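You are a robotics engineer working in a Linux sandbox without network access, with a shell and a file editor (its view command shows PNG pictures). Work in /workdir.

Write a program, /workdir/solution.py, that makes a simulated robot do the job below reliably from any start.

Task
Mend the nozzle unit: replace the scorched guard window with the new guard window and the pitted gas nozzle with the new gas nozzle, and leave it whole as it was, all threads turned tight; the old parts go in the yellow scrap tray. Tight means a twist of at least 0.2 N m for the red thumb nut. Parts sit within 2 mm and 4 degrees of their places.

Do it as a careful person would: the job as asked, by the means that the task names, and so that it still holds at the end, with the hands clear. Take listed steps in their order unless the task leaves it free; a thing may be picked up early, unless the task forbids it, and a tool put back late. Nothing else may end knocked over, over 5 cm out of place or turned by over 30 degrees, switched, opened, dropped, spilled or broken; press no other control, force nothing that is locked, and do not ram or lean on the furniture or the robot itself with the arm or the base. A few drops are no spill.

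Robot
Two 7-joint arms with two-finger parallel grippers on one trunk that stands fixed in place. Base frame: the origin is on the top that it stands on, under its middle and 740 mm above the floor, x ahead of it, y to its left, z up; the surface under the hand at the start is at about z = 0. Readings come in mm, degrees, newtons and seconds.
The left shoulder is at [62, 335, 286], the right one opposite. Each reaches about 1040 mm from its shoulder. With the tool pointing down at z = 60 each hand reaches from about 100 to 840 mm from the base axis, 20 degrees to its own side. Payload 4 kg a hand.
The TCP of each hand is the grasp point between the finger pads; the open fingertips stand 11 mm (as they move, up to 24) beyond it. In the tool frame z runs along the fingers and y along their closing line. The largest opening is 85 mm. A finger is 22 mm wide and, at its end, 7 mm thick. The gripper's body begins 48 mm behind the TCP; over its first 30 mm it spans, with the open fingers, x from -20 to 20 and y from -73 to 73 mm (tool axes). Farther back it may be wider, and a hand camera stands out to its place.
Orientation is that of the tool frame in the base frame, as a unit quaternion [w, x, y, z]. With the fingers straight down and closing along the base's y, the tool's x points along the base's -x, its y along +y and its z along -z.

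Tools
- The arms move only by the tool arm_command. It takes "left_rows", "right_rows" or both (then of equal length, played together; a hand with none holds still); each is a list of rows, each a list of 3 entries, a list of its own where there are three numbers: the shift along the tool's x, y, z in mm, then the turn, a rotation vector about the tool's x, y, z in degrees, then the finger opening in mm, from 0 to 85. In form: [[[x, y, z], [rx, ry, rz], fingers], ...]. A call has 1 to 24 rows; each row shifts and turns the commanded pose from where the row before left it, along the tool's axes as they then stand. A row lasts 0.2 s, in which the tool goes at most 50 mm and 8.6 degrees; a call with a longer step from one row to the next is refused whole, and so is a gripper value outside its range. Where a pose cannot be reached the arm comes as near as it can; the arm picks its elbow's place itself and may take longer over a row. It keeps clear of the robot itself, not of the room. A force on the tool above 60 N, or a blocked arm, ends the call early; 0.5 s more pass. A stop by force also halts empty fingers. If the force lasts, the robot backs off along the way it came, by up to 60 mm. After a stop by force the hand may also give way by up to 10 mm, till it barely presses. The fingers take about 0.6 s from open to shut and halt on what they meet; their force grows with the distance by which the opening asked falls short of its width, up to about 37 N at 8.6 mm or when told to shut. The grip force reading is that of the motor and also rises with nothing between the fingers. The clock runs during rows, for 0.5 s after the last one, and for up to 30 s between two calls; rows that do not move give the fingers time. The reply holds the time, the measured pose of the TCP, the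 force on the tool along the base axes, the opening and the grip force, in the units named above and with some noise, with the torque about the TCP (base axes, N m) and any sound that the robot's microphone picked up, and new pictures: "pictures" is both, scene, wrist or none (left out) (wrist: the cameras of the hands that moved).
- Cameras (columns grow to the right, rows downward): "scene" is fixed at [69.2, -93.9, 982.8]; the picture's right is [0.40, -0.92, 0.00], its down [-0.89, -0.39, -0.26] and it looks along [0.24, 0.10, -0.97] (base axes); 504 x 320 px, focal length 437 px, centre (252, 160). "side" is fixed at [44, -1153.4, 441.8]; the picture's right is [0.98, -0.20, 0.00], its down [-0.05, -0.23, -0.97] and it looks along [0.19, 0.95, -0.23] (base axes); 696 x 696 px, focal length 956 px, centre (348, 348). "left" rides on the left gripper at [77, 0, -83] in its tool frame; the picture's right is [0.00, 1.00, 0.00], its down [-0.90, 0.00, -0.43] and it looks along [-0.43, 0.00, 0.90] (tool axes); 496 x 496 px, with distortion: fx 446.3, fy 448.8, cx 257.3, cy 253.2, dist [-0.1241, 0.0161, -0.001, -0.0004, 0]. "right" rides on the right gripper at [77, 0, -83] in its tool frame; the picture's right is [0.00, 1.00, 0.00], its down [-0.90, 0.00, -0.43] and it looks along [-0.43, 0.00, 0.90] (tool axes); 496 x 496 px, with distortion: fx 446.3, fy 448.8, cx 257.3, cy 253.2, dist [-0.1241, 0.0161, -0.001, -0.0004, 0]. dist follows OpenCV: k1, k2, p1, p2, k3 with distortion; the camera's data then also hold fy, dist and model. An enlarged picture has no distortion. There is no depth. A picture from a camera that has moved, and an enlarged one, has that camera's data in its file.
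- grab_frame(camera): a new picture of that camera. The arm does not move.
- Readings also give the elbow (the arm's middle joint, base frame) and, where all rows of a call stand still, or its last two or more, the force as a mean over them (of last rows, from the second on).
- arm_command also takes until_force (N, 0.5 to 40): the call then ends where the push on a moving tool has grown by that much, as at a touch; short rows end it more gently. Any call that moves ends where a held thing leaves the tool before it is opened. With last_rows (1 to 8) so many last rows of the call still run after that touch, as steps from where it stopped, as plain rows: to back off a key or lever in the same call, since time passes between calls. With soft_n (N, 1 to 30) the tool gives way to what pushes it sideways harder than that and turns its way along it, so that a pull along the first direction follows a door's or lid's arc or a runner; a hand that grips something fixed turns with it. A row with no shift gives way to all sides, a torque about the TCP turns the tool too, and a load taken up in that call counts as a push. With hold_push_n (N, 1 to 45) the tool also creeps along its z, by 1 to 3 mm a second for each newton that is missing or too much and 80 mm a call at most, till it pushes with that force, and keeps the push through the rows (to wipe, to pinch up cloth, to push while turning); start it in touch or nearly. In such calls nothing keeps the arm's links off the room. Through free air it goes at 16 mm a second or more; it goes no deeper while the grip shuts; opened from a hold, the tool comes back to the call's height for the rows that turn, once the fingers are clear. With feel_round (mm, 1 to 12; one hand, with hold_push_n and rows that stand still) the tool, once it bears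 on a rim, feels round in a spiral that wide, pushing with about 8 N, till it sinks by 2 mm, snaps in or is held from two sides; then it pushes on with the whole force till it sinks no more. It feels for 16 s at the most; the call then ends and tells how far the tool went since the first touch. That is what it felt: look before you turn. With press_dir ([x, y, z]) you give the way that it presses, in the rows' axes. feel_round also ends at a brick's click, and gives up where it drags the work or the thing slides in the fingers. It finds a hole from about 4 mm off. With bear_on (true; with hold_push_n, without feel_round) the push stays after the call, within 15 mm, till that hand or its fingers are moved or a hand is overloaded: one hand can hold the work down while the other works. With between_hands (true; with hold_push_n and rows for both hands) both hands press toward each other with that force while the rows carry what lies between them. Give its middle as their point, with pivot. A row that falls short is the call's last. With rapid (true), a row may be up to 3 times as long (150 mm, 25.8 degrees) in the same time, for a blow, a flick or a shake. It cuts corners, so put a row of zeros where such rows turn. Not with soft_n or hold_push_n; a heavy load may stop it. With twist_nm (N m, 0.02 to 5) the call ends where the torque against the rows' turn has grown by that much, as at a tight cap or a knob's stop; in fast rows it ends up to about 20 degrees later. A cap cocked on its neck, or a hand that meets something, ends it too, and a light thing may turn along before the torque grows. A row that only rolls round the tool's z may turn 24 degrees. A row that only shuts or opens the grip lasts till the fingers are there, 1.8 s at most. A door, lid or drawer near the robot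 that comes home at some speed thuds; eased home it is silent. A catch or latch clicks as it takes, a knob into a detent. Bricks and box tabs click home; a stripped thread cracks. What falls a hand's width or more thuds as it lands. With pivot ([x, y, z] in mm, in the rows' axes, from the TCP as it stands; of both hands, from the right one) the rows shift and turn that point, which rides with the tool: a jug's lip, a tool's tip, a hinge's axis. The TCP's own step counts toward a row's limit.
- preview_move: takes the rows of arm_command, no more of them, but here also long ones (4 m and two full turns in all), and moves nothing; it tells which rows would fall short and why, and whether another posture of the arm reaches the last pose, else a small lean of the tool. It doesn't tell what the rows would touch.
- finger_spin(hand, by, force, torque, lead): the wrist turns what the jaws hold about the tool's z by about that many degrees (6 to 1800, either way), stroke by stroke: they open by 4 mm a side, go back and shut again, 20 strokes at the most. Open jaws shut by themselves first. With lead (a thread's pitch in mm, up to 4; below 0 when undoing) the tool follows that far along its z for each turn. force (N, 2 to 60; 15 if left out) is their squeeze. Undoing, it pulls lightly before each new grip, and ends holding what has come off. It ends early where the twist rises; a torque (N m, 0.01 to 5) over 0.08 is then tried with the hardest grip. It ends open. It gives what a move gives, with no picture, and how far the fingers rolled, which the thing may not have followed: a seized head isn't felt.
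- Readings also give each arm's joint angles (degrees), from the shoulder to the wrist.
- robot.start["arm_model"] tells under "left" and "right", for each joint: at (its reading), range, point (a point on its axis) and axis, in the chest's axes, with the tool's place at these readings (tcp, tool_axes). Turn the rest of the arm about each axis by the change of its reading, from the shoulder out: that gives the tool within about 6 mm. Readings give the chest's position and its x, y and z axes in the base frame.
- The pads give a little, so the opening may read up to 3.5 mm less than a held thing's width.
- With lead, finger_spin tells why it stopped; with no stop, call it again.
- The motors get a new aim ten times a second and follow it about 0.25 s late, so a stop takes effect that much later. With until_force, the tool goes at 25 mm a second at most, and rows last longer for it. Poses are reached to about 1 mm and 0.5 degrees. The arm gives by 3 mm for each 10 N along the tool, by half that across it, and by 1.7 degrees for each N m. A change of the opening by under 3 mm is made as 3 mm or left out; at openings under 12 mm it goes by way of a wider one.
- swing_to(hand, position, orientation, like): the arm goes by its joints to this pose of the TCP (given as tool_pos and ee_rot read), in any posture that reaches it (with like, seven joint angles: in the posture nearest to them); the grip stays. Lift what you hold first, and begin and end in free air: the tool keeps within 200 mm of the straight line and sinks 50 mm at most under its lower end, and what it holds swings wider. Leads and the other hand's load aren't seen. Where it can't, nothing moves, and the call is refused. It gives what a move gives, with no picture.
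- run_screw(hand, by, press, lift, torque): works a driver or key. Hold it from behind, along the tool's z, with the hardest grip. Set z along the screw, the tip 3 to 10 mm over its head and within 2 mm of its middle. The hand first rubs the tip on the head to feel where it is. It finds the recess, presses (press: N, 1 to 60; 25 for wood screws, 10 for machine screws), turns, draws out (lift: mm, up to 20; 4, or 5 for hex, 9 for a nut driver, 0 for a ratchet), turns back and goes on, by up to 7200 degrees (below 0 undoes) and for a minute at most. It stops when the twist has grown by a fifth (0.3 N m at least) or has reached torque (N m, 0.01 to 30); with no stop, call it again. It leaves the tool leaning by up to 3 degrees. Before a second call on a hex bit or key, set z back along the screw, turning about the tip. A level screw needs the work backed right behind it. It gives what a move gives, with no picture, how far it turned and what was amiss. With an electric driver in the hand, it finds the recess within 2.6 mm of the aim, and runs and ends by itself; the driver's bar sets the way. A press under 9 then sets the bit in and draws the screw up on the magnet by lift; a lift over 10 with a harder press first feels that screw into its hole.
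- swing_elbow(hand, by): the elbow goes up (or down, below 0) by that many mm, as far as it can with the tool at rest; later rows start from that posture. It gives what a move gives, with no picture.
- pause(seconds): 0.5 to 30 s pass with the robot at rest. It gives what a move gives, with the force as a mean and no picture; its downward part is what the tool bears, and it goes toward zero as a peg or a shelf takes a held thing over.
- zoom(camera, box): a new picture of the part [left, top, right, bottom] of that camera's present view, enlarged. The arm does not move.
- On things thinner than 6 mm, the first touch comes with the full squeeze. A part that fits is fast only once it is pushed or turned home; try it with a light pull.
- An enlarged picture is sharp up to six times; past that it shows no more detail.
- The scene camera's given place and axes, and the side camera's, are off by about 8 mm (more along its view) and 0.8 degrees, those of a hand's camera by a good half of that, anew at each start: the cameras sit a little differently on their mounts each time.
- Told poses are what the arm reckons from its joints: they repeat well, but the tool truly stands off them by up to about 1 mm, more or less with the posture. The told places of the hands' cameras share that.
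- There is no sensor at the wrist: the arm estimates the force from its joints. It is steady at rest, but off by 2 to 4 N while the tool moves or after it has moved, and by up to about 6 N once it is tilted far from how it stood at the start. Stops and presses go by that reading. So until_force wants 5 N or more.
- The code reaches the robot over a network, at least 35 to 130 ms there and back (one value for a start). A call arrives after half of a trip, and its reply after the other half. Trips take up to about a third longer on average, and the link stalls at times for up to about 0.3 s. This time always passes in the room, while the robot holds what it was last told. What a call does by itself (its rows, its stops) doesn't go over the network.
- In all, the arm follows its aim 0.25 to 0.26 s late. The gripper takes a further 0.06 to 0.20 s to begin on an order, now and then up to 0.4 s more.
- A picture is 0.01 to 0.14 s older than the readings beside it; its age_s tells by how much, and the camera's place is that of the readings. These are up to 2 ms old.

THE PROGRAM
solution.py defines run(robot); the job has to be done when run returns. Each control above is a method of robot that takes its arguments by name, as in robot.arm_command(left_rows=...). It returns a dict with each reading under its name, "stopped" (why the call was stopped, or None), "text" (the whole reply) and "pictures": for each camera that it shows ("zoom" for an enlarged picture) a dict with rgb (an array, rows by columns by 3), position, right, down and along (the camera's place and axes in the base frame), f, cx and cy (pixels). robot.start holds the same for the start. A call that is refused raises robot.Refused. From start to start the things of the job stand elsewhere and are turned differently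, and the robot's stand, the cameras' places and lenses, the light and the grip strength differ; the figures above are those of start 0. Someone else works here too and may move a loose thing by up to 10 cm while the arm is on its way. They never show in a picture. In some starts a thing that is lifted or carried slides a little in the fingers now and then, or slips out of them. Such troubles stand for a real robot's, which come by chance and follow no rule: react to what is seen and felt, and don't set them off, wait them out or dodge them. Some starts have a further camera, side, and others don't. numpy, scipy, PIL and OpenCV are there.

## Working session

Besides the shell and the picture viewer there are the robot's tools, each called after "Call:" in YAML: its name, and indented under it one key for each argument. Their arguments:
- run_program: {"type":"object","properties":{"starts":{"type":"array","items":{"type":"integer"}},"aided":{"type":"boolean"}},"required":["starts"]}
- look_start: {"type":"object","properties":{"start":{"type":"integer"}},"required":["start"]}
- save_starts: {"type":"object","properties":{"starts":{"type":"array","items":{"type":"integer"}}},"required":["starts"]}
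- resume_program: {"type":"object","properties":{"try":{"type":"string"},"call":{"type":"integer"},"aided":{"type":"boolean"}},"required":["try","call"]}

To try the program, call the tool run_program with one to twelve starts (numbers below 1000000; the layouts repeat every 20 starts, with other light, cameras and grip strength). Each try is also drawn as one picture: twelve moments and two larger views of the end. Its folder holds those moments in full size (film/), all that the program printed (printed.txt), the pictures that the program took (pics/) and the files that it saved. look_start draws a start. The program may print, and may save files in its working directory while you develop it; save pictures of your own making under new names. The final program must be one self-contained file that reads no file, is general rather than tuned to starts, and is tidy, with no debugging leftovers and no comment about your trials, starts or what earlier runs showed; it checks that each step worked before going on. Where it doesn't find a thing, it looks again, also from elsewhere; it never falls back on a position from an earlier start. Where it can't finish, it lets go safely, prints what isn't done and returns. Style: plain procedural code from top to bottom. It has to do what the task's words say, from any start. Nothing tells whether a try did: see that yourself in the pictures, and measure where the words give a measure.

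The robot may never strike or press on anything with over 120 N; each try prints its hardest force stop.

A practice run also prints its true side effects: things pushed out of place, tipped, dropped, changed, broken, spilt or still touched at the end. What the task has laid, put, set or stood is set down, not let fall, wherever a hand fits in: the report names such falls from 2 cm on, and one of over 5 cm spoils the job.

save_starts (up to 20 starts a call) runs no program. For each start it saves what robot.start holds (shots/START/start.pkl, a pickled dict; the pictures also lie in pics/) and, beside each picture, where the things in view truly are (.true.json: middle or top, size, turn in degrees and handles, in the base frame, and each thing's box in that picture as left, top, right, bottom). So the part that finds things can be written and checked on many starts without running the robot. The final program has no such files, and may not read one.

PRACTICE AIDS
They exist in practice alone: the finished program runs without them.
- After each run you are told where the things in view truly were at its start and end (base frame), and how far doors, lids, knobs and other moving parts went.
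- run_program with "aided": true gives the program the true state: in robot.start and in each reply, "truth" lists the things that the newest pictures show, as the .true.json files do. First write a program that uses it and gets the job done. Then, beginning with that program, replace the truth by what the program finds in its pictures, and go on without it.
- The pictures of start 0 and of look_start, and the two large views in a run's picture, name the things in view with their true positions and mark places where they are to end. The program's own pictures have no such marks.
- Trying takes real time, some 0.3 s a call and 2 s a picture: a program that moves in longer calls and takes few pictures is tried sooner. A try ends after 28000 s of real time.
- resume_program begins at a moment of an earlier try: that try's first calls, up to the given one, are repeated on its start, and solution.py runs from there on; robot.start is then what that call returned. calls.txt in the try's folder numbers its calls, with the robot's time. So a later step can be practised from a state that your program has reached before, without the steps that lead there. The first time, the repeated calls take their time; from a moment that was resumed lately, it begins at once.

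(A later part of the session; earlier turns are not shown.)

```bash
cd /workdir; cat dev/p/e_motion.py
```

```text
# ---------------------------------------------------------------- room and reach

CELL, MAP_ORIGIN, MAP_SIZE = 2.0, np.array([-200.0, -850.0]), (850, 600)
POST = [prism(0, 60, 50), box(-95, 88, -28, 28, 0, 115), box(-200, 15, -22, 22, 0, 900)]
ARM_BASE = [prism(0, 900, 56)]
UPPER_ARM, FOREARM, WRIST_TO_TCP = 420.0, 314.0, 310.0
PARKED_JOINTS = [-72, 13, 0, 75, 0, 92, 70]


def cells(points):
    return (points[..., :2] - MAP_ORIGIN) / CELL


def height_map(*without):
    """The height of all that stands on the table, the robot's own post and arm bases included."""
    heights = np.zeros(MAP_SIZE, np.float32)
    fixed = [(POST, pose())] + [(ARM_BASE, pose(*arm["shoulder"][:2])) for arm in arms.values()]
    for shape, T in fixed + all_but(now["held"], *without):
        layer = np.zeros_like(heights)
        for part in sorted(shape, key=lambda part: part["z"][1]):
            rims = apply(T, np.vstack([outline(part, level, 6) for level in (0, 1)]))
            low, high = rims[:, 2].min(), rims[:, 2].max()
            if not part["hole"]:
                for level in np.arange(low, high, 12):
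                    fill(layer, cells(rims[rims[:, 2] >= level]), min(high, level + 12))
            elif any(part["half"]):
                fill(layer, cells(rims), low)
        heights = np.maximum(heights, layer)
    return heights


def widened(heights, margin):
    size = 2 * int(round(margin / CELL)) + 1
    return cv2.dilate(heights, cv2.getStructuringElement(cv2.MORPH_ELLIPSE, (size, size)))


def hull_points(shape):
    rims = [outline(part, level, 9) for part in shape for level in (0, 1) if not part["hole"]]
    return np.vstack(rims + [filling(shape, 200)])


def posture(hand, tools):
    """For each tool pose, with the elbow up: the wrist's distance from the shoulder, its bend, its roll."""
    wrist = tools[:, :3, 3] - WRIST_TO_TCP * tools[:, :3, 2] - arms[hand]["shoulder"]
    reach = np.linalg.norm(wrist, axis=1)
    cosine = (reach ** 2 + FOREARM ** 2 - UPPER_ARM ** 2) / (2 * reach * FOREARM)
    slope = np.arcsin(wrist[:, 2] / reach) - np.arccos(np.clip(cosine, -1, 1))
    forearm = np.c_[unit_length(wrist[:, :2]) * np.cos(slope)[:, None], np.sin(slope)]
    hinge = np.cross(forearm, tools[:, :3, 2])
    roll = np.arctan2((hinge * tools[:, :3, 0]).sum(axis=1), -(hinge * tools[:, :3, 1]).sum(axis=1))
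    return reach, angle_between(forearm, tools[:, :3, 2]), np.degrees(roll)


def pose_costs(hand, tools, points, maps):
    """How awkward each tool pose is: infinite where it is out of reach or the points would touch.

    maps are height maps, widened by a narrow, a middling and a wide margin."""
    reach, bend, roll = posture(hand, tools)
    cost = (0.4 * np.maximum(np.abs(roll) - 100, 0) + 2 * np.maximum(28 - bend, 0)
            + 0.4 * np.maximum(reach - 600, 0) + 0.03 * np.abs(roll))
    free = (reach > 262) & (reach < 705) & (bend > 10) & (bend < 110) & (np.abs(roll) < 152)
    placed = apply(tools[free], points)
    touching = [(placed[..., 2] < pixels(heights, cells(placed))).sum(axis=1) for heights in maps]
    cost[free] += np.where(touching[0] > 0, np.inf, 14 * np.sqrt(touching[1]) + 5 * np.sqrt(touching[2]))
    return np.where(free, cost, np.inf)


def margin_maps(*without):
    heights = height_map(*without)
    return [widened(heights, margin) for margin in (2, 8, 18)]


# ---------------------------------------------------------------- moving

def reading(what):
    return now["reply"][now["hand"] + "_" + what]


def tool_pose():
    w, x, y, z = reading("ee_rot")
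    T = pose(*reading("tool_pos"))
    T[:3, :3] = Rotation.from_quat([x, y, z, w]).as_matrix()
    return T


def rows_through(poses):
    rows, last = [], tool_pose()
    for T in poses:
        shift, turn = np.round([(inv(last) @ T)[:3, 3], turn_between(last, T)], 4).tolist()
        rows.append([shift, turn, arms[now["hand"]]["opening"]])
        last = T
    return rows


def play(poses, **options):
    """Moves the working hand through the poses, a row each. False if the call was stopped."""
    now["reply"] = now["robot"].arm_command(**{now["hand"] + "_rows": rows_through(poses[:24])}, **options)
    if now["reply"]["stopped"]:
        return False
    return len(poses) <= 24 or play(straight(tool_pose(), poses[24], 48) + poses[25:], **options)


def straight(start, goal, step):
    """Poses along a straight way, at most step mm and 8 degrees apart."""
    turn = turn_between(start, goal)
    count = int(np.ceil(max(distance(start, goal) / step, np.linalg.norm(turn) / 8, 0.01)))
    poses = []
    for share in np.arange(1, count + 1) / count:
        poses.append(pose(*(start + share * (goal - start))[:3, 3]))
        poses[-1][:3, :3] = start[:3, :3] @ Rotation.from_rotvec(share * turn, degrees=True).as_matrix()
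    return poses


def move(goal, step=30, **options):
    return play(straight(tool_pose(), goal, step), **options)


def rise(by, step=30, **options):
    return move(pose(z=by) @ tool_pose(), step, **options)


def set_fingers(opening):
    arms[now["hand"]]["opening"] = opening
    play([tool_pose()])


def way_to(goal):
    """Poses round the shoulder to the goal, each as high as the hand and its load need to pass."""
    arm, ends = arms[now["hand"]], np.array([tool_pose(), goal])
    x, y = (ends[:, :2, 3] - arm["shoulder"][:2]).T
    radius, azimuth = np.hypot(x, y), np.degrees(np.arctan2(y, x))
    angles = Rotation.from_matrix(ends[:, :3, :3]).as_euler("ZYX", degrees=True)
    angles[:, 2] %= 360
    roll_now = reading("joint angles")[6] * (1 if now["hand"] == "right" else -1)
    turn = azimuth[1] - azimuth[0] + posture(now["hand"], ends)[2][1] - roll_now
    angles[1, 0] = angles[0, 0] + turn + wrap(angles[1, 0] - angles[0, 0] - turn)
    ends = np.c_[radius, azimuth, ends[:, 2, 3], angles]
    length = np.hypot(np.ptp(radius), np.radians(np.ptp(azimuth)) * radius.max())
    count = int(np.ceil(max(length / (28 if now["held"] else 42), np.linalg.norm(np.ptp(angles, axis=0)) / 7.8, 1)))
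    way = np.array([pose(*arm["shoulder"][:2], yaw=a) @ pose(r, 0, z, yaw - a, pitch, roll)
                    for r, a, z, yaw, pitch, roll in np.linspace(*ends, count + 1)])
    points = hull_points(hand_shape(max(arm["opening"], reading("opening"))))
    if now["held"]:
        points = np.vstack([points, apply(now["in hand"], hull_points(SHAPES[kind(now["held"])]))])
    placed = apply(way, points)
    ground = np.clip(pixels(widened(height_map(), 18), cells(placed)), now["floor"], None)
    lifts = np.where(ground > 800, 0, ground + 14 - placed[..., 2]).max(axis=1)
    wrists = way[:, :3, 3] - WRIST_TO_TCP * way[:, :3, 2] - arm["shoulder"]
    lifts = np.maximum(lifts, np.sqrt(np.maximum(275 ** 2 - (wrists[:, :2] ** 2).sum(axis=1), 0)) - wrists[:, 2])
    heights = np.pad(way[:, 2, 3] + np.maximum(lifts, 0), 1, mode="edge")
    way[:, 2, 3] = np.maximum.reduce([heights[:-2], heights[1:-1], heights[2:]])
    return list(way) + [goal]


def in_reach(poses):
    preview = now["robot"].preview_move(**{now["hand"] + "_rows": rows_through(poses)})
    return "every row is in reach" in preview["text"]


def raise_elbow():
    now["reply"] = now["robot"].swing_elbow(hand=now["hand"], by=300)


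def travel(goal, then=None):
    """Goes to the goal over all that is in the way, if it and the pose then are within reach."""
    way = way_to(goal)
    sample = way[:-2:1 + len(way) // 18] + way[-2:] + ([] if then is None else [then])
    if not in_reach(sample):
        raise_elbow()
        if not in_reach(sample):
            return False
    poses = [tool_pose()]
    for T in way:
        poses += straight(poses[-1], T, 32 if now["held"] else 48)
    if not play(poses[1:]):
        rise(30)
        return False
    return distance(tool_pose(), goal) < 6


def park():
    """Takes the working hand up and out to its own side, with the elbow up and the joints unwound."""
    x, y, _ = arms[now["hand"]]["shoulder"]
    goal = pose(x, y, yaw=72 * np.sign(y)) @ pose(420, 0, 380, -70 * np.sign(y), 0, 180)
    if distance(tool_pose(), goal) > 20 and not travel(goal):
        rise(max(380 - tool_pose()[2, 3], 10))
    if np.abs(np.subtract(reading("joint angles"), PARKED_JOINTS)).max() > 20:
        turn = np.roll(Rotation.from_matrix(goal[:3, :3]).as_quat(), 1)
        try:
            now["reply"] = now["robot"].swing_to(hand=now["hand"], position=goal[:3, 3].tolist(),
                                                 orientation=turn.tolist(), like=PARKED_JOINTS)
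        except now["robot"].Refused:
            raise_elbow()


def use(hand):
    if hand != now["hand"]:
        park()
        now["hand"] = hand


# ---------------------------------------------------------------- looking

def look():
    """A picture from the working hand's camera, taken at rest."""
    play([tool_pose()], pictures="wrist")
    arm, picture, tool = arms[now["hand"]], now["reply"]["pictures"][now["hand"]], tool_pose()
    told = arm.setdefault("told mount", inv(tool) @ camera_pose(picture))
    tool[:3, :3] = camera_pose(picture)[:3, :3] @ told[:3, :3].T
    shot = make_shot(picture, tool @ arm.get("mount", told))
    shot.update(tool=tool, fingers=[(hand_shape(max(reading("opening"), 0))[:6], tool)])
    return shot


def look_at_scene():
    park()
    picture = now["robot"].grab_frame(camera="scene")["pictures"]["scene"]
    return make_shot(picture, now["scene shift"] @ camera_pose(picture))


def views_of(hand, point, height):
    """Tool poses from which the hand's camera sees the point from all sides, and their costs."""
    views = np.array([pose(*point[:2], height, yaw) @ pose(x=0.36 * (height - point[2]) - 35, roll=180)
                      for yaw in range(0, 360, 15)])
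    return views, pose_costs(hand, views, hull_points(hand_shape(85)), margin_maps())


def look_over(point, height):
    """Takes a hand over the point and looks; None if neither gets there."""
    for hand in sorted(arms, key=lambda hand: hand != now["hand"])[:1 if now["held"] else 2]:
        views, costs = views_of(hand, point, height)
        if np.isfinite(costs.min()):
            use(hand)
            costs += 0.2 * np.abs(wrap(yaw_of(views) - yaw_of(tool_pose())))
            if travel(views[costs.argmin()]):
                return look()
    return None


def sweep(centre):
    """Hand camera pictures of the whole table, nearest to centre first, each with the point it shows."""
    points = [np.array([x, y, 0.0]) for x in (190, 400, 610) for y in (-420, -210, 0, 210, 420)]
    for point in sorted(points, key=lambda point: np.linalg.norm(point[:2] - centre)):
        shot = look_over(point, 320)
        if shot is not None:
            yield shot, point


def seen_near(name, point):
    """Looks from close above whether the thing is near the point, and notes its place."""
    shot = look_over([*point, 0], 240)
    return shot is not None and (back_in_seat(shot, name) or spot(shot, name, point, 260))


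def find(name):
    """Looks for a thing where it last was, then with the scene camera, then all over the table."""
    last = places.get(name, where("stand"))[:2, 3]
    if name in places and seen_near(name, last):
        return
    if spot(look_at_scene(), name, last, 520) and seen_near(name, places[name][:2, 3]):
        return
    if not any(spot(shot, name, point, 300) for shot, point in sweep(last)):
        raise RuntimeError(f"the {name} is nowhere to be seen")


def calibrate(hand, guess):
    """Looks at the unit from three sides to learn where the hand's camera and the unit really are."""
    use(hand)
    views, costs = views_of(hand, [*guess[:2, 3], 70], 225 if "leaflet" in places else 300)
    rolls = posture(hand, views)[2]
    sightings = []
    for roll in sorted((-115, 0, 115), key=lambda roll: roll * (1 if hand == "left" else -1)):
        if travel(views[np.argmin(np.abs(rolls - roll) + 1e3 * np.isinf(costs))]):
            shot = look()
            T = spot_unit(shot, guess[:2, 3], 110)
            if T is not None:
                T = fit_edges(shot, whole_unit(T), shot["fingers"], T @ pose(z=98), [0] * 6, (9, 9, 9, 3, 2, 2))[0] @ T
                points = visible_edges(shot, whole_unit(T), shot["fingers"])[0]
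                sightings.append((shot, apply(inv(T), points), project(shot, points)))
                guess = pose(*T[:2, 3], yaw=yaw_of(guess) + wrap(2 * (yaw_of(T) - yaw_of(guess))) / 2)
                if abs(wrap(yaw_of(T) - yaw_of(guess))) > 90:
                    sightings[-1][1][:, :2] *= -1

    def misses(x):
        errors = [project(dict(shot, T=shot["T"] @ pose(*x[:6])), apply(guess @ pose(*x[6:8], yaw=x[8]), points)) - uv
                  for shot, points, uv in sightings]
        return np.concatenate([e.ravel() / np.sqrt(len(e)) for e in errors] + [x[:6] / (30, 30, 30, 2, 2, 2)])

    if len(sightings) < 2:
        return False
    x = least_squares(misses, np.zeros(9)).x
    arms[hand].update(mount=arms[hand]["told mount"] @ pose(*x[:6]), unit=guess @ pose(*x[6:8], yaw=x[8]))
    return np.linalg.norm(misses(x)) < 4


def survey():
    """Finds the unit and all the other things, and calibrates both hand cameras on the unit."""
    for hand in ("left", "right"):
        now["hand"] = hand
        park()
    scene = look_at_scene()
    seen = spot_unit(scene, (400, 0), 500)
    unit = seen
    if unit is None:
        sightings = (spot_unit(shot, point, 300) for shot, point in sweep((300, 0)))
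        unit = next((T for T in sightings if T is not None), None)
    if unit is None:
        raise RuntimeError("the nozzle unit is nowhere to be seen")
    unit = pose(*unit[:2, 3], yaw=yaw_of(unit))
    for arm in arms.values():
        arm["unit"] = unit
    seated.extend(["stand", "old window", "block", "old nozzle", "retainer", "first nut", "second nut"])
    if spot(scene, "leaflet", unit[:2, 3], 360):
        now["floor"] = 50
    for hand in ("left", "right"):
        if not (calibrate(hand, unit) or calibrate(hand, arms[hand]["unit"])):
            raise RuntimeError(f"the {hand} hand's camera gives no clear view of the unit")
    if seen is not None:
        now["scene shift"] = pose(*(where("stand") - unit)[:2, 3])
        scene["T"] = now["scene shift"] @ scene["T"]
    middle = where("stand")[:2, 3]
    if not spot(scene, "leaflet", middle, 360):
        any(spot(shot, "leaflet", point, 360) for shot, point in sweep(middle))
    now["floor"] = 50
    for name in ("tray", "new window", "new nozzle"):
        if not spot(scene, name, middle, 520, ways=1):
            find(name)
    rows, columns = np.indices(MAP_SIZE)
    uv = project(scene, np.dstack([MAP_ORIGIN + CELL * np.dstack([columns, rows]), 0 * rows]))
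    now["bare table"] = pixels(cv2.medianBlur(colour_map(scene, "table"), 3), uv) * in_picture(scene, uv)
```

```bash
cd /workdir; cat dev/p/f_job.py
```

```text
# ---------------------------------------------------------------- planning grips

# For each kind of part: width between the pads, opening to pass over it, fingertips' height over its foot.
GRIPS = {"nut": (27, 38, 3.3), "window": (42, 56, 5.5), "nozzle": (26, 44, 8.0),
         "block": (54, 68, 6.0), "retainer": (54, 68, 1.2)}
HEIGHTS = {"nut": 16, "window": 14, "nozzle": 48, "block": 26, "retainer": 6}
# The height of a part's foot at which it is free of the unit.
FREE_AT = {"nut": STUD_TOP, "window": 66, "nozzle": 92, "block": STUD_TOP, "retainer": 134}
DOWN = (0, 0, -1)


def grasp(name, lean):
    """The tool's pose in a part's frame, for a grip that leans about the closing line."""
    width, _, tips = GRIPS[kind(name)]
    sine, cosine = np.sin(np.radians(lean)), np.cos(np.radians(lean))
    aside, past = (9 * sine, 0) if abs(lean) <= 30 else (0, 5)
    return (pose(z=tips + abs(11 * sine) - aside * sine + past * cosine, pitch=lean, roll=180)
            @ pose(x=aside, z=past - fingertip(width)))


def held_as(name, grip):
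    """The part's pose in the tool's frame; a round part's x axis is taken along the closing line."""
    return inv(grip) @ pose(yaw=np.degrees(np.arctan2(grip[1, 1], grip[0, 1])) * (kind(name) in ROUND))


def hand_points(name):
    width, opening, _ = GRIPS[kind(name)]
    return np.vstack([hull_points(hand_shape(opening)), hull_points(hand_shape(width)[:2])])


def spins(name, step):
    return np.array([pose(yaw=yaw) for yaw in range(0, 360, step if kind(name) in ROUND else 180)])


def stroke_poses(hand, nut, grip):
    """The tool round a nut, at every 20 degrees of a stroke, from its anticlockwise end."""
    x, y = nut[:2, 3] - arms[hand]["shoulder"][:2]
    middle = np.degrees(np.arctan2(y, x)) - yaw_of(grip)
    return np.array([pose(*nut[:3, 3], yaw=middle + turn) for turn in range(140, -141, -20)]) @ grip


def aside_goals(name):
    """Poses on bare table with room round the part, and their costs."""
    bare = (now["bare table"] > 0) & (height_map(name) == 0)
    room = CELL * cv2.distanceTransform(bare.astype(np.uint8), cv2.DIST_L2, 5)
    x, y = where("stand")[:2, 3]
    spots = [(x + dx, y + dy) for dx in range(-300, 301, 25) for dy in range(-300, 301, 25)]
    goals = np.array([pose(*at, yaw=yaw) for at in spots if pixels(room, cells(np.array(at))) > 35
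                      for yaw in ([0] if kind(name) in ROUND else range(0, 180, 30))]).reshape(-1, 4, 4)
    gaps = pixels(room, cells(apply(goals, outline(SHAPES[kind(name)][0], 0, 15)))).min(axis=1)
    costs = 2.5 * np.maximum(55 - gaps, 0) + 0.3 * np.linalg.norm(goals[:, :2, 3] - (x, y), axis=1)
    costs += 0.4 * np.maximum(160 - goals[:, 0, 3], 0)
    best = [k for k in np.argsort(costs) if gaps[k] > 15][:120:1 if kind(name) not in ROUND else 3]
    return goals[best], costs[best]


def goals_for(name, destination):
    """The poses in which the part may end, and their costs. One that has fallen over may be laid down."""
    if destination == "unit":
        turns = spins(name, 10) if kind(name) in ROUND else pose()[None]
        return where("stand") @ SEATS[name] @ turns, np.zeros(len(turns))
    if destination == "tray":
        spots = [(x, y) for x in (-32, -16, 0, 16, 32) for y in (-18, 0, 18)]
        goals = places["tray"] @ np.array([pose(x, y, TRAY_FLOOR) for x, y in spots])
        costs = np.array([32.0 - abs(x) + abs(y) / 2 for x, y in spots])
    else:
        goals, costs = aside_goals(name)
    rests = RESTS[kind(name)][:1 if upright(where(name)) else 3]
    turns = np.array([turn @ rest for turn in spins(name, 20) for rest in rests])
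    lying = 400 * (turns[:, 2, 2] < 0.5) * (destination == "aside")
    return (goals[:, None] @ turns).reshape(-1, 4, 4), (costs[:, None] + lying).ravel()


def placing_costs(hand, name, in_hand, goals, destination, maps):
    """The cost of bringing a part, held as in_hand, to each of the goals."""
    points = hand_points(name)
    if destination != "unit":
        points = np.vstack([points, apply(in_hand, hull_points(SHAPES[kind(name)]))])
        return pose_costs(hand, pose(z=1) @ goals @ inv(in_hand), points, maps)
    if angle_between(in_hand[:3, 2], DOWN) > (4 if kind(name) == "nut" else 38):
        return np.full(len(goals), np.inf)
    if kind(name) == "nut":
        tools = stroke_poses(hand, goals[0], inv(in_hand))
        return np.full(len(goals), pose_costs(hand, tools, points, margin_maps(name, *seated)).mean())
    return pose_costs(hand, goals @ inv(in_hand), points, maps)


def plan_grips(name, destination):
    """Ways to grip the part from which it can be taken to the destination: (hand, grasp), best first."""
    T, maps, (goals, goal_costs) = where(name), margin_maps(name), goals_for(name, destination)
    top_end = pose(z=HEIGHTS[kind(name)], roll=180) if T[2, 2] < -0.5 else pose()
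    plans = []
    for lean in (0, 15, -15, 30, -30) if upright(T) else (50, -50, 90, -90):
        for hand in arms:
            grasps = spins(name, 10) @ top_end @ grasp(name, lean)
            tools = T @ grasps
            costs = pose_costs(hand, tools, hand_points(name), maps) + 3 * angle_between(tools[:, :3, 2], DOWN)
            costs += 0.05 * np.abs(wrap(yaw_of(tools) - yaw_of(tool_pose()))) if hand == now["hand"] else 45
            costs[np.abs(tools[:, 2, 1]) > 0.16] = np.inf
            onward = None
            for k in np.argsort(costs)[:18:3] if kind(name) in ROUND else (0, 1):
                if np.isfinite(costs[k]) and (onward is None or kind(name) not in ROUND):
                    placing = placing_costs(hand, name, held_as(name, grasps[k]), goals, destination, maps)
                    onward = np.min(goal_costs + placing, initial=np.inf)
                if np.isfinite(costs[k]) and np.isfinite(onward):
                    plans.append((costs[k] + onward, hand, grasps[k]))
        if plans and min(plan[0] for plan in plans) < 45 + goal_costs.min():
            break
    return [plan[1:] for plan in sorted(plans, key=lambda plan: plan[0])]


# ---------------------------------------------------------------- picking up

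def still_there(shot, name, span):
    """Measures a thing anew; False if it is more than span from where it was taken to be."""
    before = where(name)
    if name in seated:
        remeasure_unit(shot)
        return True
    T, merit = measure_resting(shot, name, before, span if name == "tray" else min(span, 4))
    if T is not None:
        places[name] = T
    if merit < 1.25 and not spot(shot, name, before[:2, 3], 160, beat=merit + 0.05) and T is None:
        rise(50)
        find(name)
        return False
    return distance(before, places[name]) < span and np.linalg.norm(turn_between(before, places[name])) < 2.5 * span


def approach(name, hand, grip):
    """Brings the open fingers round the part, looking on the way. False if that did not work."""
    use(hand)
    set_fingers(GRIPS[kind(name)][1])
    top = apply(where(name), hull_points(SHAPES[kind(name)]))[:, 2].max()
    over = top + 8 - apply(where(name) @ grip, hand_points(name))[:, 2].min()
    if not travel(pose(z=max(over + 35, 65)) @ where(name) @ grip, then=where(name) @ grip):
        return False
    if not still_there(look(), name, 6):
        return False
    if move(pose(z=over) @ where(name) @ grip, 15) and still_there(look(), name, 3):
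        unhindered = move(where(name) @ grip, 5, until_force=9)
        if (unhindered or distance(tool_pose(), where(name) @ grip) < 1.5) and still_there(look(), name, 2.5):
            return True
    rise(over)
    return False


def take(name, grip):
    """Notes the part between the shut fingers as held; they have centred it and squared it up."""
    x, _, z = (inv(tool_pose()) @ where(name) - inv(grip))[:3, 3]
    places.pop(name, None)
    if name in seated:
        seated.remove(name)
    now.update({"held": name, "in hand": pose(x, 0, z) @ held_as(name, grip)})


def let_go(T):
    """Opens the fingers and notes the part as left at T."""
    name, now["held"] = now["held"], None
    places[name] = T
    set_fingers(GRIPS[kind(name)][1])


def draw_back(name):
    """Takes the open hand up from the part and looks where that has come to rest."""
    rise(HEIGHTS[kind(name)] + 50)
    shot = look()
    if back_in_seat(shot, name):
        remeasure_unit(shot)
    elif on_unit(name, places[name]):
        find(name)
    else:
        still_there(shot, name, 4)


def gripping(name):
    return reading("opening") > GRIPS[kind(name)][0] - 6


def holding():
    """Whether the part is still between the fingers; if it has slipped out, it is searched for."""
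    name = now["held"]
    if gripping(name):
        return True
    print(f"the {name} slipped out of the fingers")
    let_go(pose(*where(name)[:2, 3], yaw=yaw_of(where(name))))
    find(name)
    return False


def foot_height():
    return where(now["held"])[2, 3]


def measure_held(shot):
    """Updates how the part sits between the fingers, where it may have slid down and swung."""
    name, tool = now["held"], shot["tool"]
    width, _, tips = GRIPS[kind(name)]
    pads, T = tool @ pose(z=fingertip(width) - 4), tool @ now["in hand"]
    best, merit = measure(shot, name, T, pads, (4, 0, 6, 0, 0, 0), (2, 0.4, 3, 0.2, 1, 0.2))
    to_beat = merit + 0.08
    for slide in range(0, min(int(HEIGHTS[kind(name)] - tips), 22), 7):
        slid, merit = measure(shot, name, pose(z=-slide) @ T, pads, (4, 0, 4, 0, 8, 0), (3, 0.4, 4, 0.2, 6, 2))
        if merit > to_beat:
            best, to_beat = slid, merit
    if best is not None:
        now["in hand"] = inv(tool) @ best
    return best is not None


def pick(name, destination, attempt):
    """Grips and lifts the part. False if it is not safely in the hand afterwards."""
    plans = plan_grips(name, destination) or plan_grips(name, "aside")
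    if not plans:
        raise RuntimeError(f"neither hand has room to grip the {name}")
    hand, grip = plans[attempt // 2 % len(plans)]
    if not approach(name, hand, grip):
        return False
    set_fingers(0)
    if abs(reading("opening") - GRIPS[kind(name)][0] + 1) > 3.5:
        set_fingers(GRIPS[kind(name)][1])
        rise(HEIGHTS[kind(name)] + 10)
        return False
    origin = where(name)
    take(name, grip)
    gripped = now["in hand"]
    rise(15, 10)
    if not holding():
        return False
    if measure_held(look()) and distance(now["in hand"], gripped) > 5:
        print(f"the {name} slid in the fingers and is gripped anew")
        rise(origin[2, 3] - 4 - foot_height(), 3, until_force=6)
        let_go(origin)
        draw_back(name)
        return False
    if on_unit(name, origin) and foot_height() < FREE_AT[kind(name)] + 6:
        rise(FREE_AT[kind(name)] + 8 - foot_height(), 10)
    return holding()


# ---------------------------------------------------------------- putting down

def hover(name, destination):
    """Carries the held part to above the best goal. Returns that goal, or None."""
    goals, costs = goals_for(name, destination)
    tools = goals @ inv(now["in hand"])
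    costs = costs + placing_costs(now["hand"], name, now["in hand"], goals, destination, margin_maps())
    costs += 0.05 * np.abs(wrap(yaw_of(tools) - yaw_of(tool_pose())))
    if destination == "unit" and kind(name) == "nut":
        tools, costs = stroke_poses(now["hand"], goals[0], inv(now["in hand"]))[:1], costs[:1]
    height = dict(unit=FREE_AT[kind(name)] + 12, tray=100, aside=50)[destination]
    for k in np.argsort(costs)[:12:4]:
        goal = tools[k] @ now["in hand"]
        if np.isfinite(costs[k]) and gripping(name) and travel(pose(z=height - goal[2, 3]) @ tools[k], tools[k]):
            return goal
    return None


def lower_onto(goal):
    """Lowers the held part until it bears on something. True if that is at the goal."""
    tool = goal @ inv(now["in hand"])
    if move(pose(z=10) @ tool, 5, until_force=9):
        move(pose(z=-12) @ tool, 3, until_force=6)
    if foot_height() > goal[2, 3] + 4 and gripping(now["held"]):
        measure_held(look())
    return foot_height() < goal[2, 3] + 4


def tray_stays(shot):
    """Whether the tray is where it was; if not, it and what is in it are located anew."""
    contents = [name for name in places if in_tray(name)]
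    if still_there(shot, "tray", 12):
        return True
    for name in contents:
        spot(shot, name, places["tray"][:2, 3], 160)
    return False


def set_down(name, destination):
    """Sets the held part down in the tray or aside on the table. True if it was let go there."""
    goal = hover(name, destination)
    if not holding() or goal is None:
        return False
    shot = look()
    measure_held(shot)
    if destination == "tray" and not tray_stays(shot):
        return False
    landed = lower_onto(goal)
    if not holding():
        return False
    if not landed:
        cv2.circle(now["bare table"], cells(goal[:3, 3]).astype(int).tolist(), 20, 0, cv2.FILLED)
        rise(40)
        return False
    let_go(goal)
    draw_back(name)
    return True


def line_up(name):
    """Carries the held part over its seat and lines it up there by sight. Returns the goal, or None."""
    goal = hover(name, "unit")
    if not holding() or goal is None:
        return None
    goal = inv(where("stand")) @ goal
    shot = look()
    if not measure_held(shot):
        return None
    remeasure_unit(shot)
    goal = where("stand") @ goal
    move(pose(z=FREE_AT[kind(name)] + 4 - goal[2, 3]) @ goal @ inv(now["in hand"]), 4, until_force=9)
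    return goal


def insert(name):
    """Seats the held part in the unit, feeling for the way where it catches. True if it was let go there."""
    goal = line_up(name)
    if goal is None:
        return False
    for _ in range(3):
        rise(goal[2, 3] - 4 - foot_height(), 4, until_force=10)
        if foot_height() < goal[2, 3] + 1.5 or not gripping(name):
            break
        play([tool_pose()] * 2, hold_push_n=10, feel_round=3)
    if not holding():
        return False
    if foot_height() > goal[2, 3] + 2:
        rise(FREE_AT[kind(name)] + 10 - foot_height(), 8)
        return False
    let_go(goal)
    draw_back(name)
    return True


# ---------------------------------------------------------------- the thumb nuts

PITCH, STROKE = 1.25, 280.0
LEAD = PITCH * STROKE / 360


def on_stud(name):
    T = inv(where("stand")) @ where(name)
    return kind(name) == "nut" and upright(T) and T[2, 3] > 90 and np.linalg.norm(T[:2, 3] - STUDS, axis=1).min() < 4


def roll(by, advance, **options):
    """Rolls the tool clockwise about its own axis and advances it along that."""
    shares = np.linspace(0, 1, int(np.ceil(abs(by) / 23.5)) + 1)[1:]
    return play([tool_pose() @ pose(z=share * advance, yaw=share * by) for share in shares], **options)


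def on_thread():
    """Whether the gripped nut holds against a light pull."""
    height = tool_pose()[2, 3]
    rise(3.5)
    fast = tool_pose()[2, 3] - height < 1.4
    rise(-3.5)
    return fast


def roll_back(by, height):
    """Opens the fingers and rolls them round the nut, to the given height."""
    set_fingers(36)
    roll(by, tool_pose()[2, 3] - height)
    if abs(tool_pose()[2, 3] - height) > 1.5:
        rise(height - tool_pose()[2, 3])


def unscrew(name):
    """Turns the nut off its stud and lifts it. False if it is not in the hand afterwards."""
    grip, maps = grasp(name, 0), margin_maps(name, *seated)
    costs = {hand: pose_costs(hand, stroke_poses(hand, where(name), grip), hand_points(name), maps).mean()
             + 30 * (hand != now["hand"]) for hand in arms}
    for hand in sorted(costs, key=costs.get):
        start = inv(where(name)) @ stroke_poses(hand, where(name), grip)[-1]
        if np.isfinite(costs[hand]) and approach(name, hand, start):
            break
    else:
        return False
    height, last_height = (where(name) @ grip)[2, 3], STUD_TOP - 0.5 + grip[2, 3]
    for strokes in range(1, 17):
        set_fingers(0)
        roll(-STROKE, -LEAD)
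        if strokes >= 4 and not (gripping(name) and on_thread()):
            break
        roll_back(STROKE, min(height + strokes * LEAD, last_height))
    else:
        raise RuntimeError(f"the {name} does not come off")
    take(name, grip)
    now["in hand"] = held_as(name, grip)
    rise(14, 7)
    return holding()


def screw_on(name):
    """Starts the held nut on its stud and turns it down tight. True if it was let go there."""
    goal = line_up(name)
    if goal is None:
        return False
    rise(-10, 2, until_force=6)
    roll(STROKE, 0, hold_push_n=5)
    if not holding():
        return False
    if not on_thread():
        rise(14, 7)
        return False
    height, left = (goal @ grasp(name, 0))[2, 3], foot_height() - goal[2, 3]
    let_go(goal)
    for _ in range(7):
        roll_back(-STROKE, height + max(left, 0))
        set_fingers(0)
        roll(STROKE, np.clip(left, 0, LEAD))
        left -= LEAD
    roll_back(-STROKE / 2, height + 1)
    tight = tighten(height + 1)
    draw_back(name)
    return tight


def tighten(height):
    """Spins the nut on until the wrist feels well over the twist that the task asks for."""
    for _ in range(5):
        now["reply"] = now["robot"].finger_spin(hand=now["hand"], by=300, force=30, torque=0.3, lead=PITCH)
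        if "twist" in (now["reply"]["stopped"] or ""):
            return True
        rise(height - tool_pose()[2, 3])
    return False


# ---------------------------------------------------------------- the job

STEPS = [("first nut", "aside"), ("second nut", "aside"), ("retainer", "aside"), ("old nozzle", "tray"),
         ("block", "aside"), ("old window", "tray"), ("new window", "unit"), ("block", "unit"),
         ("new nozzle", "unit"), ("retainer", "unit"), ("first nut", "unit"), ("second nut", "unit")]


def arrived(name, destination):
    if destination == "aside":
        return name in places and upright(places[name]) and not on_unit(name, places[name])
    return name in seated if destination == "unit" else in_tray(name)


def put(name, destination):
    if destination != "unit":
        return set_down(name, destination)
    return screw_on(name) if kind(name) == "nut" else insert(name)


def bring(name, destination):
    """Takes the part to the unit, the tray or aside, until it has been set there and is seen to stay.

    A part that can't be put there as it is held is set aside and gripped anew."""
    misses = 0
    for attempt in range(22):
        if name != now["held"]:
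            misses = 0
            if not (unscrew(name) if on_stud(name) else pick(name, destination, attempt)):
                continue
        if put(name, destination if misses < 2 else "aside") and arrived(name, destination):
            return
        misses += 1
    raise RuntimeError(f"the {name} could not be put where it belongs")


def run(robot):
    now.update({"robot": robot, "reply": robot.start, "hand": "right", "held": None,
                "floor": 275, "scene shift": pose()})
    for hand in ("left", "right"):
        base = np.add(robot.start["arm_model"][hand]["point"][0], robot.start["chest position"])
        arms[hand] = dict(shoulder=np.r_[base[:2], robot.start["chest position"][2]], opening=85)
    to_do = list(STEPS)
    try:
        survey()
        while to_do:
            bring(*to_do[0])
            print("done: %s to %s" % to_do.pop(0))
        find("tray")
        for name in ("old nozzle", "old window"):
            find(name)
            if not in_tray(name):
                to_do = [(name, "tray")]
                bring(*to_do[0])
    except (RuntimeError, robot.Refused) as trouble:
        print(f"stopped: {trouble}")
        print("not done: " + (", ".join("%s to %s" % step for step in to_do) or "the last look into the tray"))
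        if now["held"]:
            hover(now["held"], "aside")
            rise(-foot_height() - 15, 4, until_force=7)
            let_go(where(now["held"]))
        rise(70)
    park()
```

```bash
cd /workdir; cat dev/dbg.py dev/ev.py dev/lg.sh dev/off.py dev/t13.py dev/build.py dev/ed.py; ls; ls tries 2>/dev/null | tail -30
```

```text
# ================= debug wrapper (development only)
import time as _time, traceback as _tb, pickle as _pk, builtins as _bi
np.set_printoptions(precision=1, suppress=True, linewidth=250)
_LOG = open("log.txt", "w"); _D = [0]; _N = [0]; _TR = {}; _SHOTS = []
_NAMES = {"new window": "new guard window", "old window": "scorched guard window", "new nozzle": "new gas nozzle", "old nozzle": "pitted gas nozzle",
          "block": "cross jet block", "retainer": "nozzle retainer", "first nut": "red thumb nut", "second nut": "red thumb nut", "tray": "yellow scrap tray"}
def _log(*a):
    _LOG.write("%3d %6.1f " % (_N[0], now.get("reply", {}).get("t", 0)) + "  " * _D[0] + " ".join(map(str, a)) + "\n"); _LOG.flush()
def _s(x):
    if isinstance(x, np.ndarray) and x.shape == (4, 4):
        e = Rotation.from_matrix(x[:3, :3]).as_euler("ZYX", degrees=True)
        return "<%.1f %.1f %.1f|%.1f %.1f %.1f>" % (*x[:3, 3], *e)
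    if isinstance(x, dict): return "shot"
    if isinstance(x, (tuple, list)): return "(" + ",".join(_s(y) for y in x[:6]) + (",..%d" % len(x) if len(x) > 6 else "") + ")"
    if isinstance(x, (float, np.floating)): return "%.2f" % x
    return str(x)
def _truth(name, T):
    c = [t for t in _TR.get(_NAMES.get(name), []) if "centre" in t]
    if not c or T is None: return ""
    h = dict(HEIGHTS, tray=30)[kind(name)]; mid = apply(T, np.array([[0, 0, h / 2]]))[0]
    t = min(c, key=lambda t: np.linalg.norm(mid - t["centre"]))
    return "ERR %s yaw %.1f tilt %s" % (mid - t["centre"], 0 if kind(name) in ROUND else wrap(2 * (yaw_of(T) - t["yaw"])) / 2, t.get("tilt"))
def _trace(fname, enter=True, extra=None):
    f = globals()[fname]
    def g(*a, **k):
        if enter: _log(fname, *map(_s, a))
        _D[0] += 1; t0 = _time.process_time()
        try: r = f(*a, **k)
        finally: _D[0] -= 1
        _log("->" if enter else fname + " " + " ".join(_s(x) for x in a[:2]) + " ->", fname if enter else "", _s(r), extra(a, r) if extra else "", "" if enter else "cpu %.1f" % (_time.process_time() - t0))
        return r
    globals()[fname] = g
for _f in "bring pick approach unscrew screw_on insert line_up set_down find park survey look_over lower_onto hover".split():
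    if _f in globals(): _trace(_f)
_trace("measure", False, lambda a, r: _truth(a[1], r[0]) + " raw %.2f" % _FIT[0])
_trace("spot", False, lambda a, r: _s(places.get(a[1])) + _truth(a[1], places.get(a[1])))
_trace("calibrate", True, lambda a, r: _s(inv(arms[a[0]]["told mount"]) @ arms[a[0]].get("mount", np.eye(4))) + _s(arms[a[0]]["unit"]))
_trace("remeasure_unit", False, lambda a, r: _s(where("stand")) + " raw %.2f" % _FIT[0])
_trace("measure_held", False, lambda a, r: _s(inv(now["in hand"])))
_trace("take", False, lambda a, r: _s(inv(now["in hand"])))
for _f in "spot_unit plan_grips still_there on_thread back_in_seat travel".split():
    if _f in globals(): _trace(_f, False)
_FIT = [0]; _fe = fit_edges
def fit_edges(*a, **k):
    r = _fe(*a, **k); _FIT[0] = r[1]; return r
_look = look
def look(*a, **k):
    shot = _look(*a, **k)
    _SHOTS.append(dict(n=_N[0], hand=now["hand"], T=shot["T"], tool=shot["tool"], opening=reading("opening"), held=now["held"], in_hand=now.get("in hand"),
                       places=dict(places), seated=list(seated), unit=arms[now["hand"]].get("unit"), truth=dict(_TR),
                       pic=dict(now["reply"]["pictures"][now["hand"]], rgb=cv2.imencode(".png", now["reply"]["pictures"][now["hand"]]["rgb"])[1])))
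    return shot
def print(*a):
    _log("PRINT", *a)
    if not str(a[0]).startswith("done"): _bi.print("[%d]" % _N[0], *a)
class _Robot:
    def __init__(s, r): s.r = r; s.start = r.start; s.Refused = r.Refused; s.note(r.start)
    def note(s, r):
        new = {}
        for t in r.get("truth") or []: new.setdefault(t["name"], []).append(t)
        _TR.update(new)
    def __getattr__(s, name):
        def call(**k):
            _N[0] += 1
            r = getattr(s.r, name)(**k); s.note(r); h = now["hand"]
            if name == "preview_move":
                if "every row is in reach" not in r["text"]: _log("* preview", r["text"][:400])
            elif h + "_tool_pos" in r:
                now["reply"] = r; rows = k.get(h + "_rows", [])
                _log("*", h[0].upper(), name[:9], len(rows), {a: b for a, b in k.items() if "rows" not in a and a not in ("hand", "position", "orientation")} or "", _s(tool_pose()),
                     "o %.1f" % r[h + "_opening"], "F", np.array(r[h + "_force"]), "Tz %.2f" % r[h + "_wrist_torque"][2], "j7 %.0f" % r[h + "_joint angles"][6], "el %.0f,%.0f,%.0f" % tuple(r[h + "_elbow"]),
                     "STOP " + str(r["stopped"]) if r["stopped"] else "", " / ".join(l for l in r["text"].split("\n") if any(w in l.lower() for w in ("sound", "heard", "short", "thud", "crack", "felt", "rolled")))[:300])
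            else: _log("*", name)
            return r
        return call
_run = run
def run(robot):
    try: _run(_Robot(robot))
    except Exception:
        _log(_tb.format_exc()); _bi.print(_tb.format_exc()[-700:])
    _bi.print("t=%.0f calls=%d cpu=%.0f" % (now["reply"]["t"], _N[0], _time.process_time()))
    _pk.dump(_SHOTS, open("shots.pkl", "wb"))
import sys,re,glob,numpy as np
for d in sorted(glob.glob(f'/workdir/runs/{sys.argv[1]}_start*'),key=lambda d:int(d.split('start')[1])):
    L=open(d+'/log.txt').read().split('\n'); ev=[]; el=[]; name=''; spins=[]
    for l in L:
        w=l.split()
        if len(w)<3: continue
        if w[2]=='bring': name=''.join(x[:3] for x in w[3:5])
        m=re.search(r'el (-?\d+),(-?\d+),(-?\d+)',l)
        if m: el.append(int(m[3]))
        t=None
        if re.search(r'-> (approach|insert|set_down|screw_on|calibrate|lower_onto|lift_off) False',l): t=w[3][:5]+'F'
        if 'feel_round' in l: t='feel'
        if '* preview' in l: t='short'
        if w[2]=='find': t='find'
        if 'swing_to' in l: t='swing'
        if 'PRINT' in l and 'done' not in l: t='"'+' '.join(w[3:9])+'"'
        if 'measure_held' in l and 'False' in l: t='heldF'
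        if 'back_in_seat' in l and 'False' in l: t='seatF'
        if 'STOP' in l and not re.search('changed by as much|twist at the wrist|felt|feel',l): t='STOP:'+l.split('STOP')[1].split(':',1)[-1][:40]
        if 'heard' in l: t=(t or '')+'+'+l.split('heard:')[1][:8]
        if 'finger_sp' in l:
            m=re.search(r'rolled: (-?[\d.]+)',l); spins.append((m[1][:-2] if m else '?')+('T' if 'twist at' in l else '-'))
        if t: ev.append(f'{w[0]}:{name}:{t}')
    print(d.split('_')[-1],'el',min(el),'spin',','.join(spins),'|',' '.join(ev)[:int(sys.argv[2]) if len(sys.argv)>2 else 420])
#!/bin/bash
# usage: lg.sh run from to  -- compact log
awk -v a=$2 -v b=$3 '$1>=a && $1<=b' runs/$1/log.txt | grep -v -E "travel <.*True|still_there.*True|remeasure_unit|-> (park|bring|hover|lower_onto True|approach True|pick True|set_down True)|pictures| park$|swing_elb|plan_grips|PRINT done" | sed -E 's/arm_comma //; s/ +/ /g; s/cpu [0-9.]+//; s/\x27//g; s/STOP stopped in row ([0-9]+) \((left|right) hand\): the force on the tool changed by as much.*/TOUCH\1/; s/ (-?179\.[0-9]|-?180\.0)>/>/g; s/until_force/uf/; s/^ ?([0-9]+) [0-9.]+/\1/' | cut -c1-${4:-170}
import sys,pickle,json,glob,time
exec(''.join(open(f).read() for f in sorted(glob.glob('/workdir/dev/p/*.py'))))
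from PIL import Image
np.set_printoptions(precision=2,suppress=True,linewidth=200)
def load_pic(path):
    d=json.load(open(path[:-4]+'.json')); d['rgb']=np.array(Image.open(path).convert('RGB')); return d
def load_shots(run): return pickle.load(open(f'/workdir/runs/{run}/shots.pkl','rb'))
def restore(s):
    p=dict(s['pic']); p['rgb']=cv2.imdecode(p['rgb'],-1); shot=make_shot(p,s['T']); shot.update(rgb=p['rgb'],tool=s['tool'],fingers=[(hand_shape(max(s['opening'],0))[:6],s['tool'])])
    places.clear(); places.update(s['places']); seated[:]=s['seated']; now.update({'hand':s['hand'],'held':s['held'],'in hand':s['in_hand']}); arms[s['hand']]=dict(unit=s['unit'])
    T=s['tool']; now['reply']={s['hand']+'_tool_pos':T[:3,3],s['hand']+'_ee_rot':np.roll(Rotation.from_matrix(T[:3,:3]).as_quat(),1),s['hand']+'_opening':s['opening']}
    return shot
def draw(shot,pts=None,s=1,col=(0,255,0),im=None):
    if im is None: im=cv2.resize(shot['rgb'],None,fx=s,fy=s,interpolation=cv2.INTER_CUBIC)
    if pts is not None:
        for u,v in project(shot,pts): cv2.circle(im,(int(round((u+.5)*s-.5)),int(round((v+.5)*s-.5))),int(s>1.5),col,-1)
    return im
def save(ims,cols,out='/workdir/dev/a.png'):
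    ims=list(ims)
    while len(ims)%cols: ims.append(ims[0]*0)
    Image.fromarray(np.vstack([np.hstack(ims[i:i+cols]) for i in range(0,len(ims),cols)])).save(out)
def S(x):
    if x is None: return 'None'
    e=Rotation.from_matrix(x[:3,:3]).as_euler('ZYX',degrees=True); return "<%.1f %.1f %.1f|%.1f %.1f %.1f>"%(*x[:3,3],*e)
# measure_held on recorded shots, starting from the nominal grip
exec(open('/workdir/dev/off.py').read())
N={"new window": "new guard window", "old window": "scorched guard window", "new nozzle": "new gas nozzle", "old nozzle": "pitted gas nozzle","block": "cross jet block", "retainer": "nozzle retainer", "first nut": "red thumb nut", "second nut": "red thumb nut"}
E={}
for run in sys.argv[1:]:
    first={}; last=None; k=0
    for s in load_shots(run):
        n=s['held']
        if n!=last: ih=s['in_hand']; k=0
        last=n; k+=1
        if not n or k>4: continue
        shot=restore(s); now['in hand']=ih; ok=measure_held(shot)
        T=s['tool']@now['in hand']; mid=apply(T,np.array([[0,0,HEIGHTS[kind(n)]/2]]))[0]
        t=min([t for t in s['truth'].get(N[n],[]) if 'centre' in t],key=lambda t:np.linalg.norm(mid-t['centre'])); e=(np.array(t['centre'])-mid)@s['tool'][:3,:3]
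        tilt=angle_between(T[:3,2],(0,0,1)); E.setdefault(n,[]).append([*e,tilt-t.get('tilt',0)])
        if not ok or np.linalg.norm(e)>2 or abs(tilt-t.get('tilt',0))>2 or distance(ih,now['in hand'])>3: print(run,s['n'],n,ok,'err',e,'tilt %.1f'%tilt,t.get('tilt'),'moved %.1f'%distance(ih,now['in hand']))
for n,e in E.items(): print(n,len(e),np.mean(e,axis=0),np.std(e,axis=0))
import sys,glob
s=''.join(open(f).read() for f in sorted(glob.glob('/workdir/dev/p/*.py')))
if len(sys.argv)>1: s+=''.join(open('/workdir/dev/'+f).read() for f in sys.argv[1:])
open('/workdir/solution.py','w').write(s); print(len(s.split('\n')),'lines')
def sub(path, old, new):
    path='/workdir/dev/p/'+dict(A='a_head',B='b_shapes',C='c_vision',D='d_world',E='e_motion',F='f_job')[path]+'.py'
    s=open(path).read(); assert s.count(old)==1,(path,old[:70],s.count(old)); open(path,'w').write(s.replace(old,new))
dev
pics
runs
shots
solution.py
start0
```

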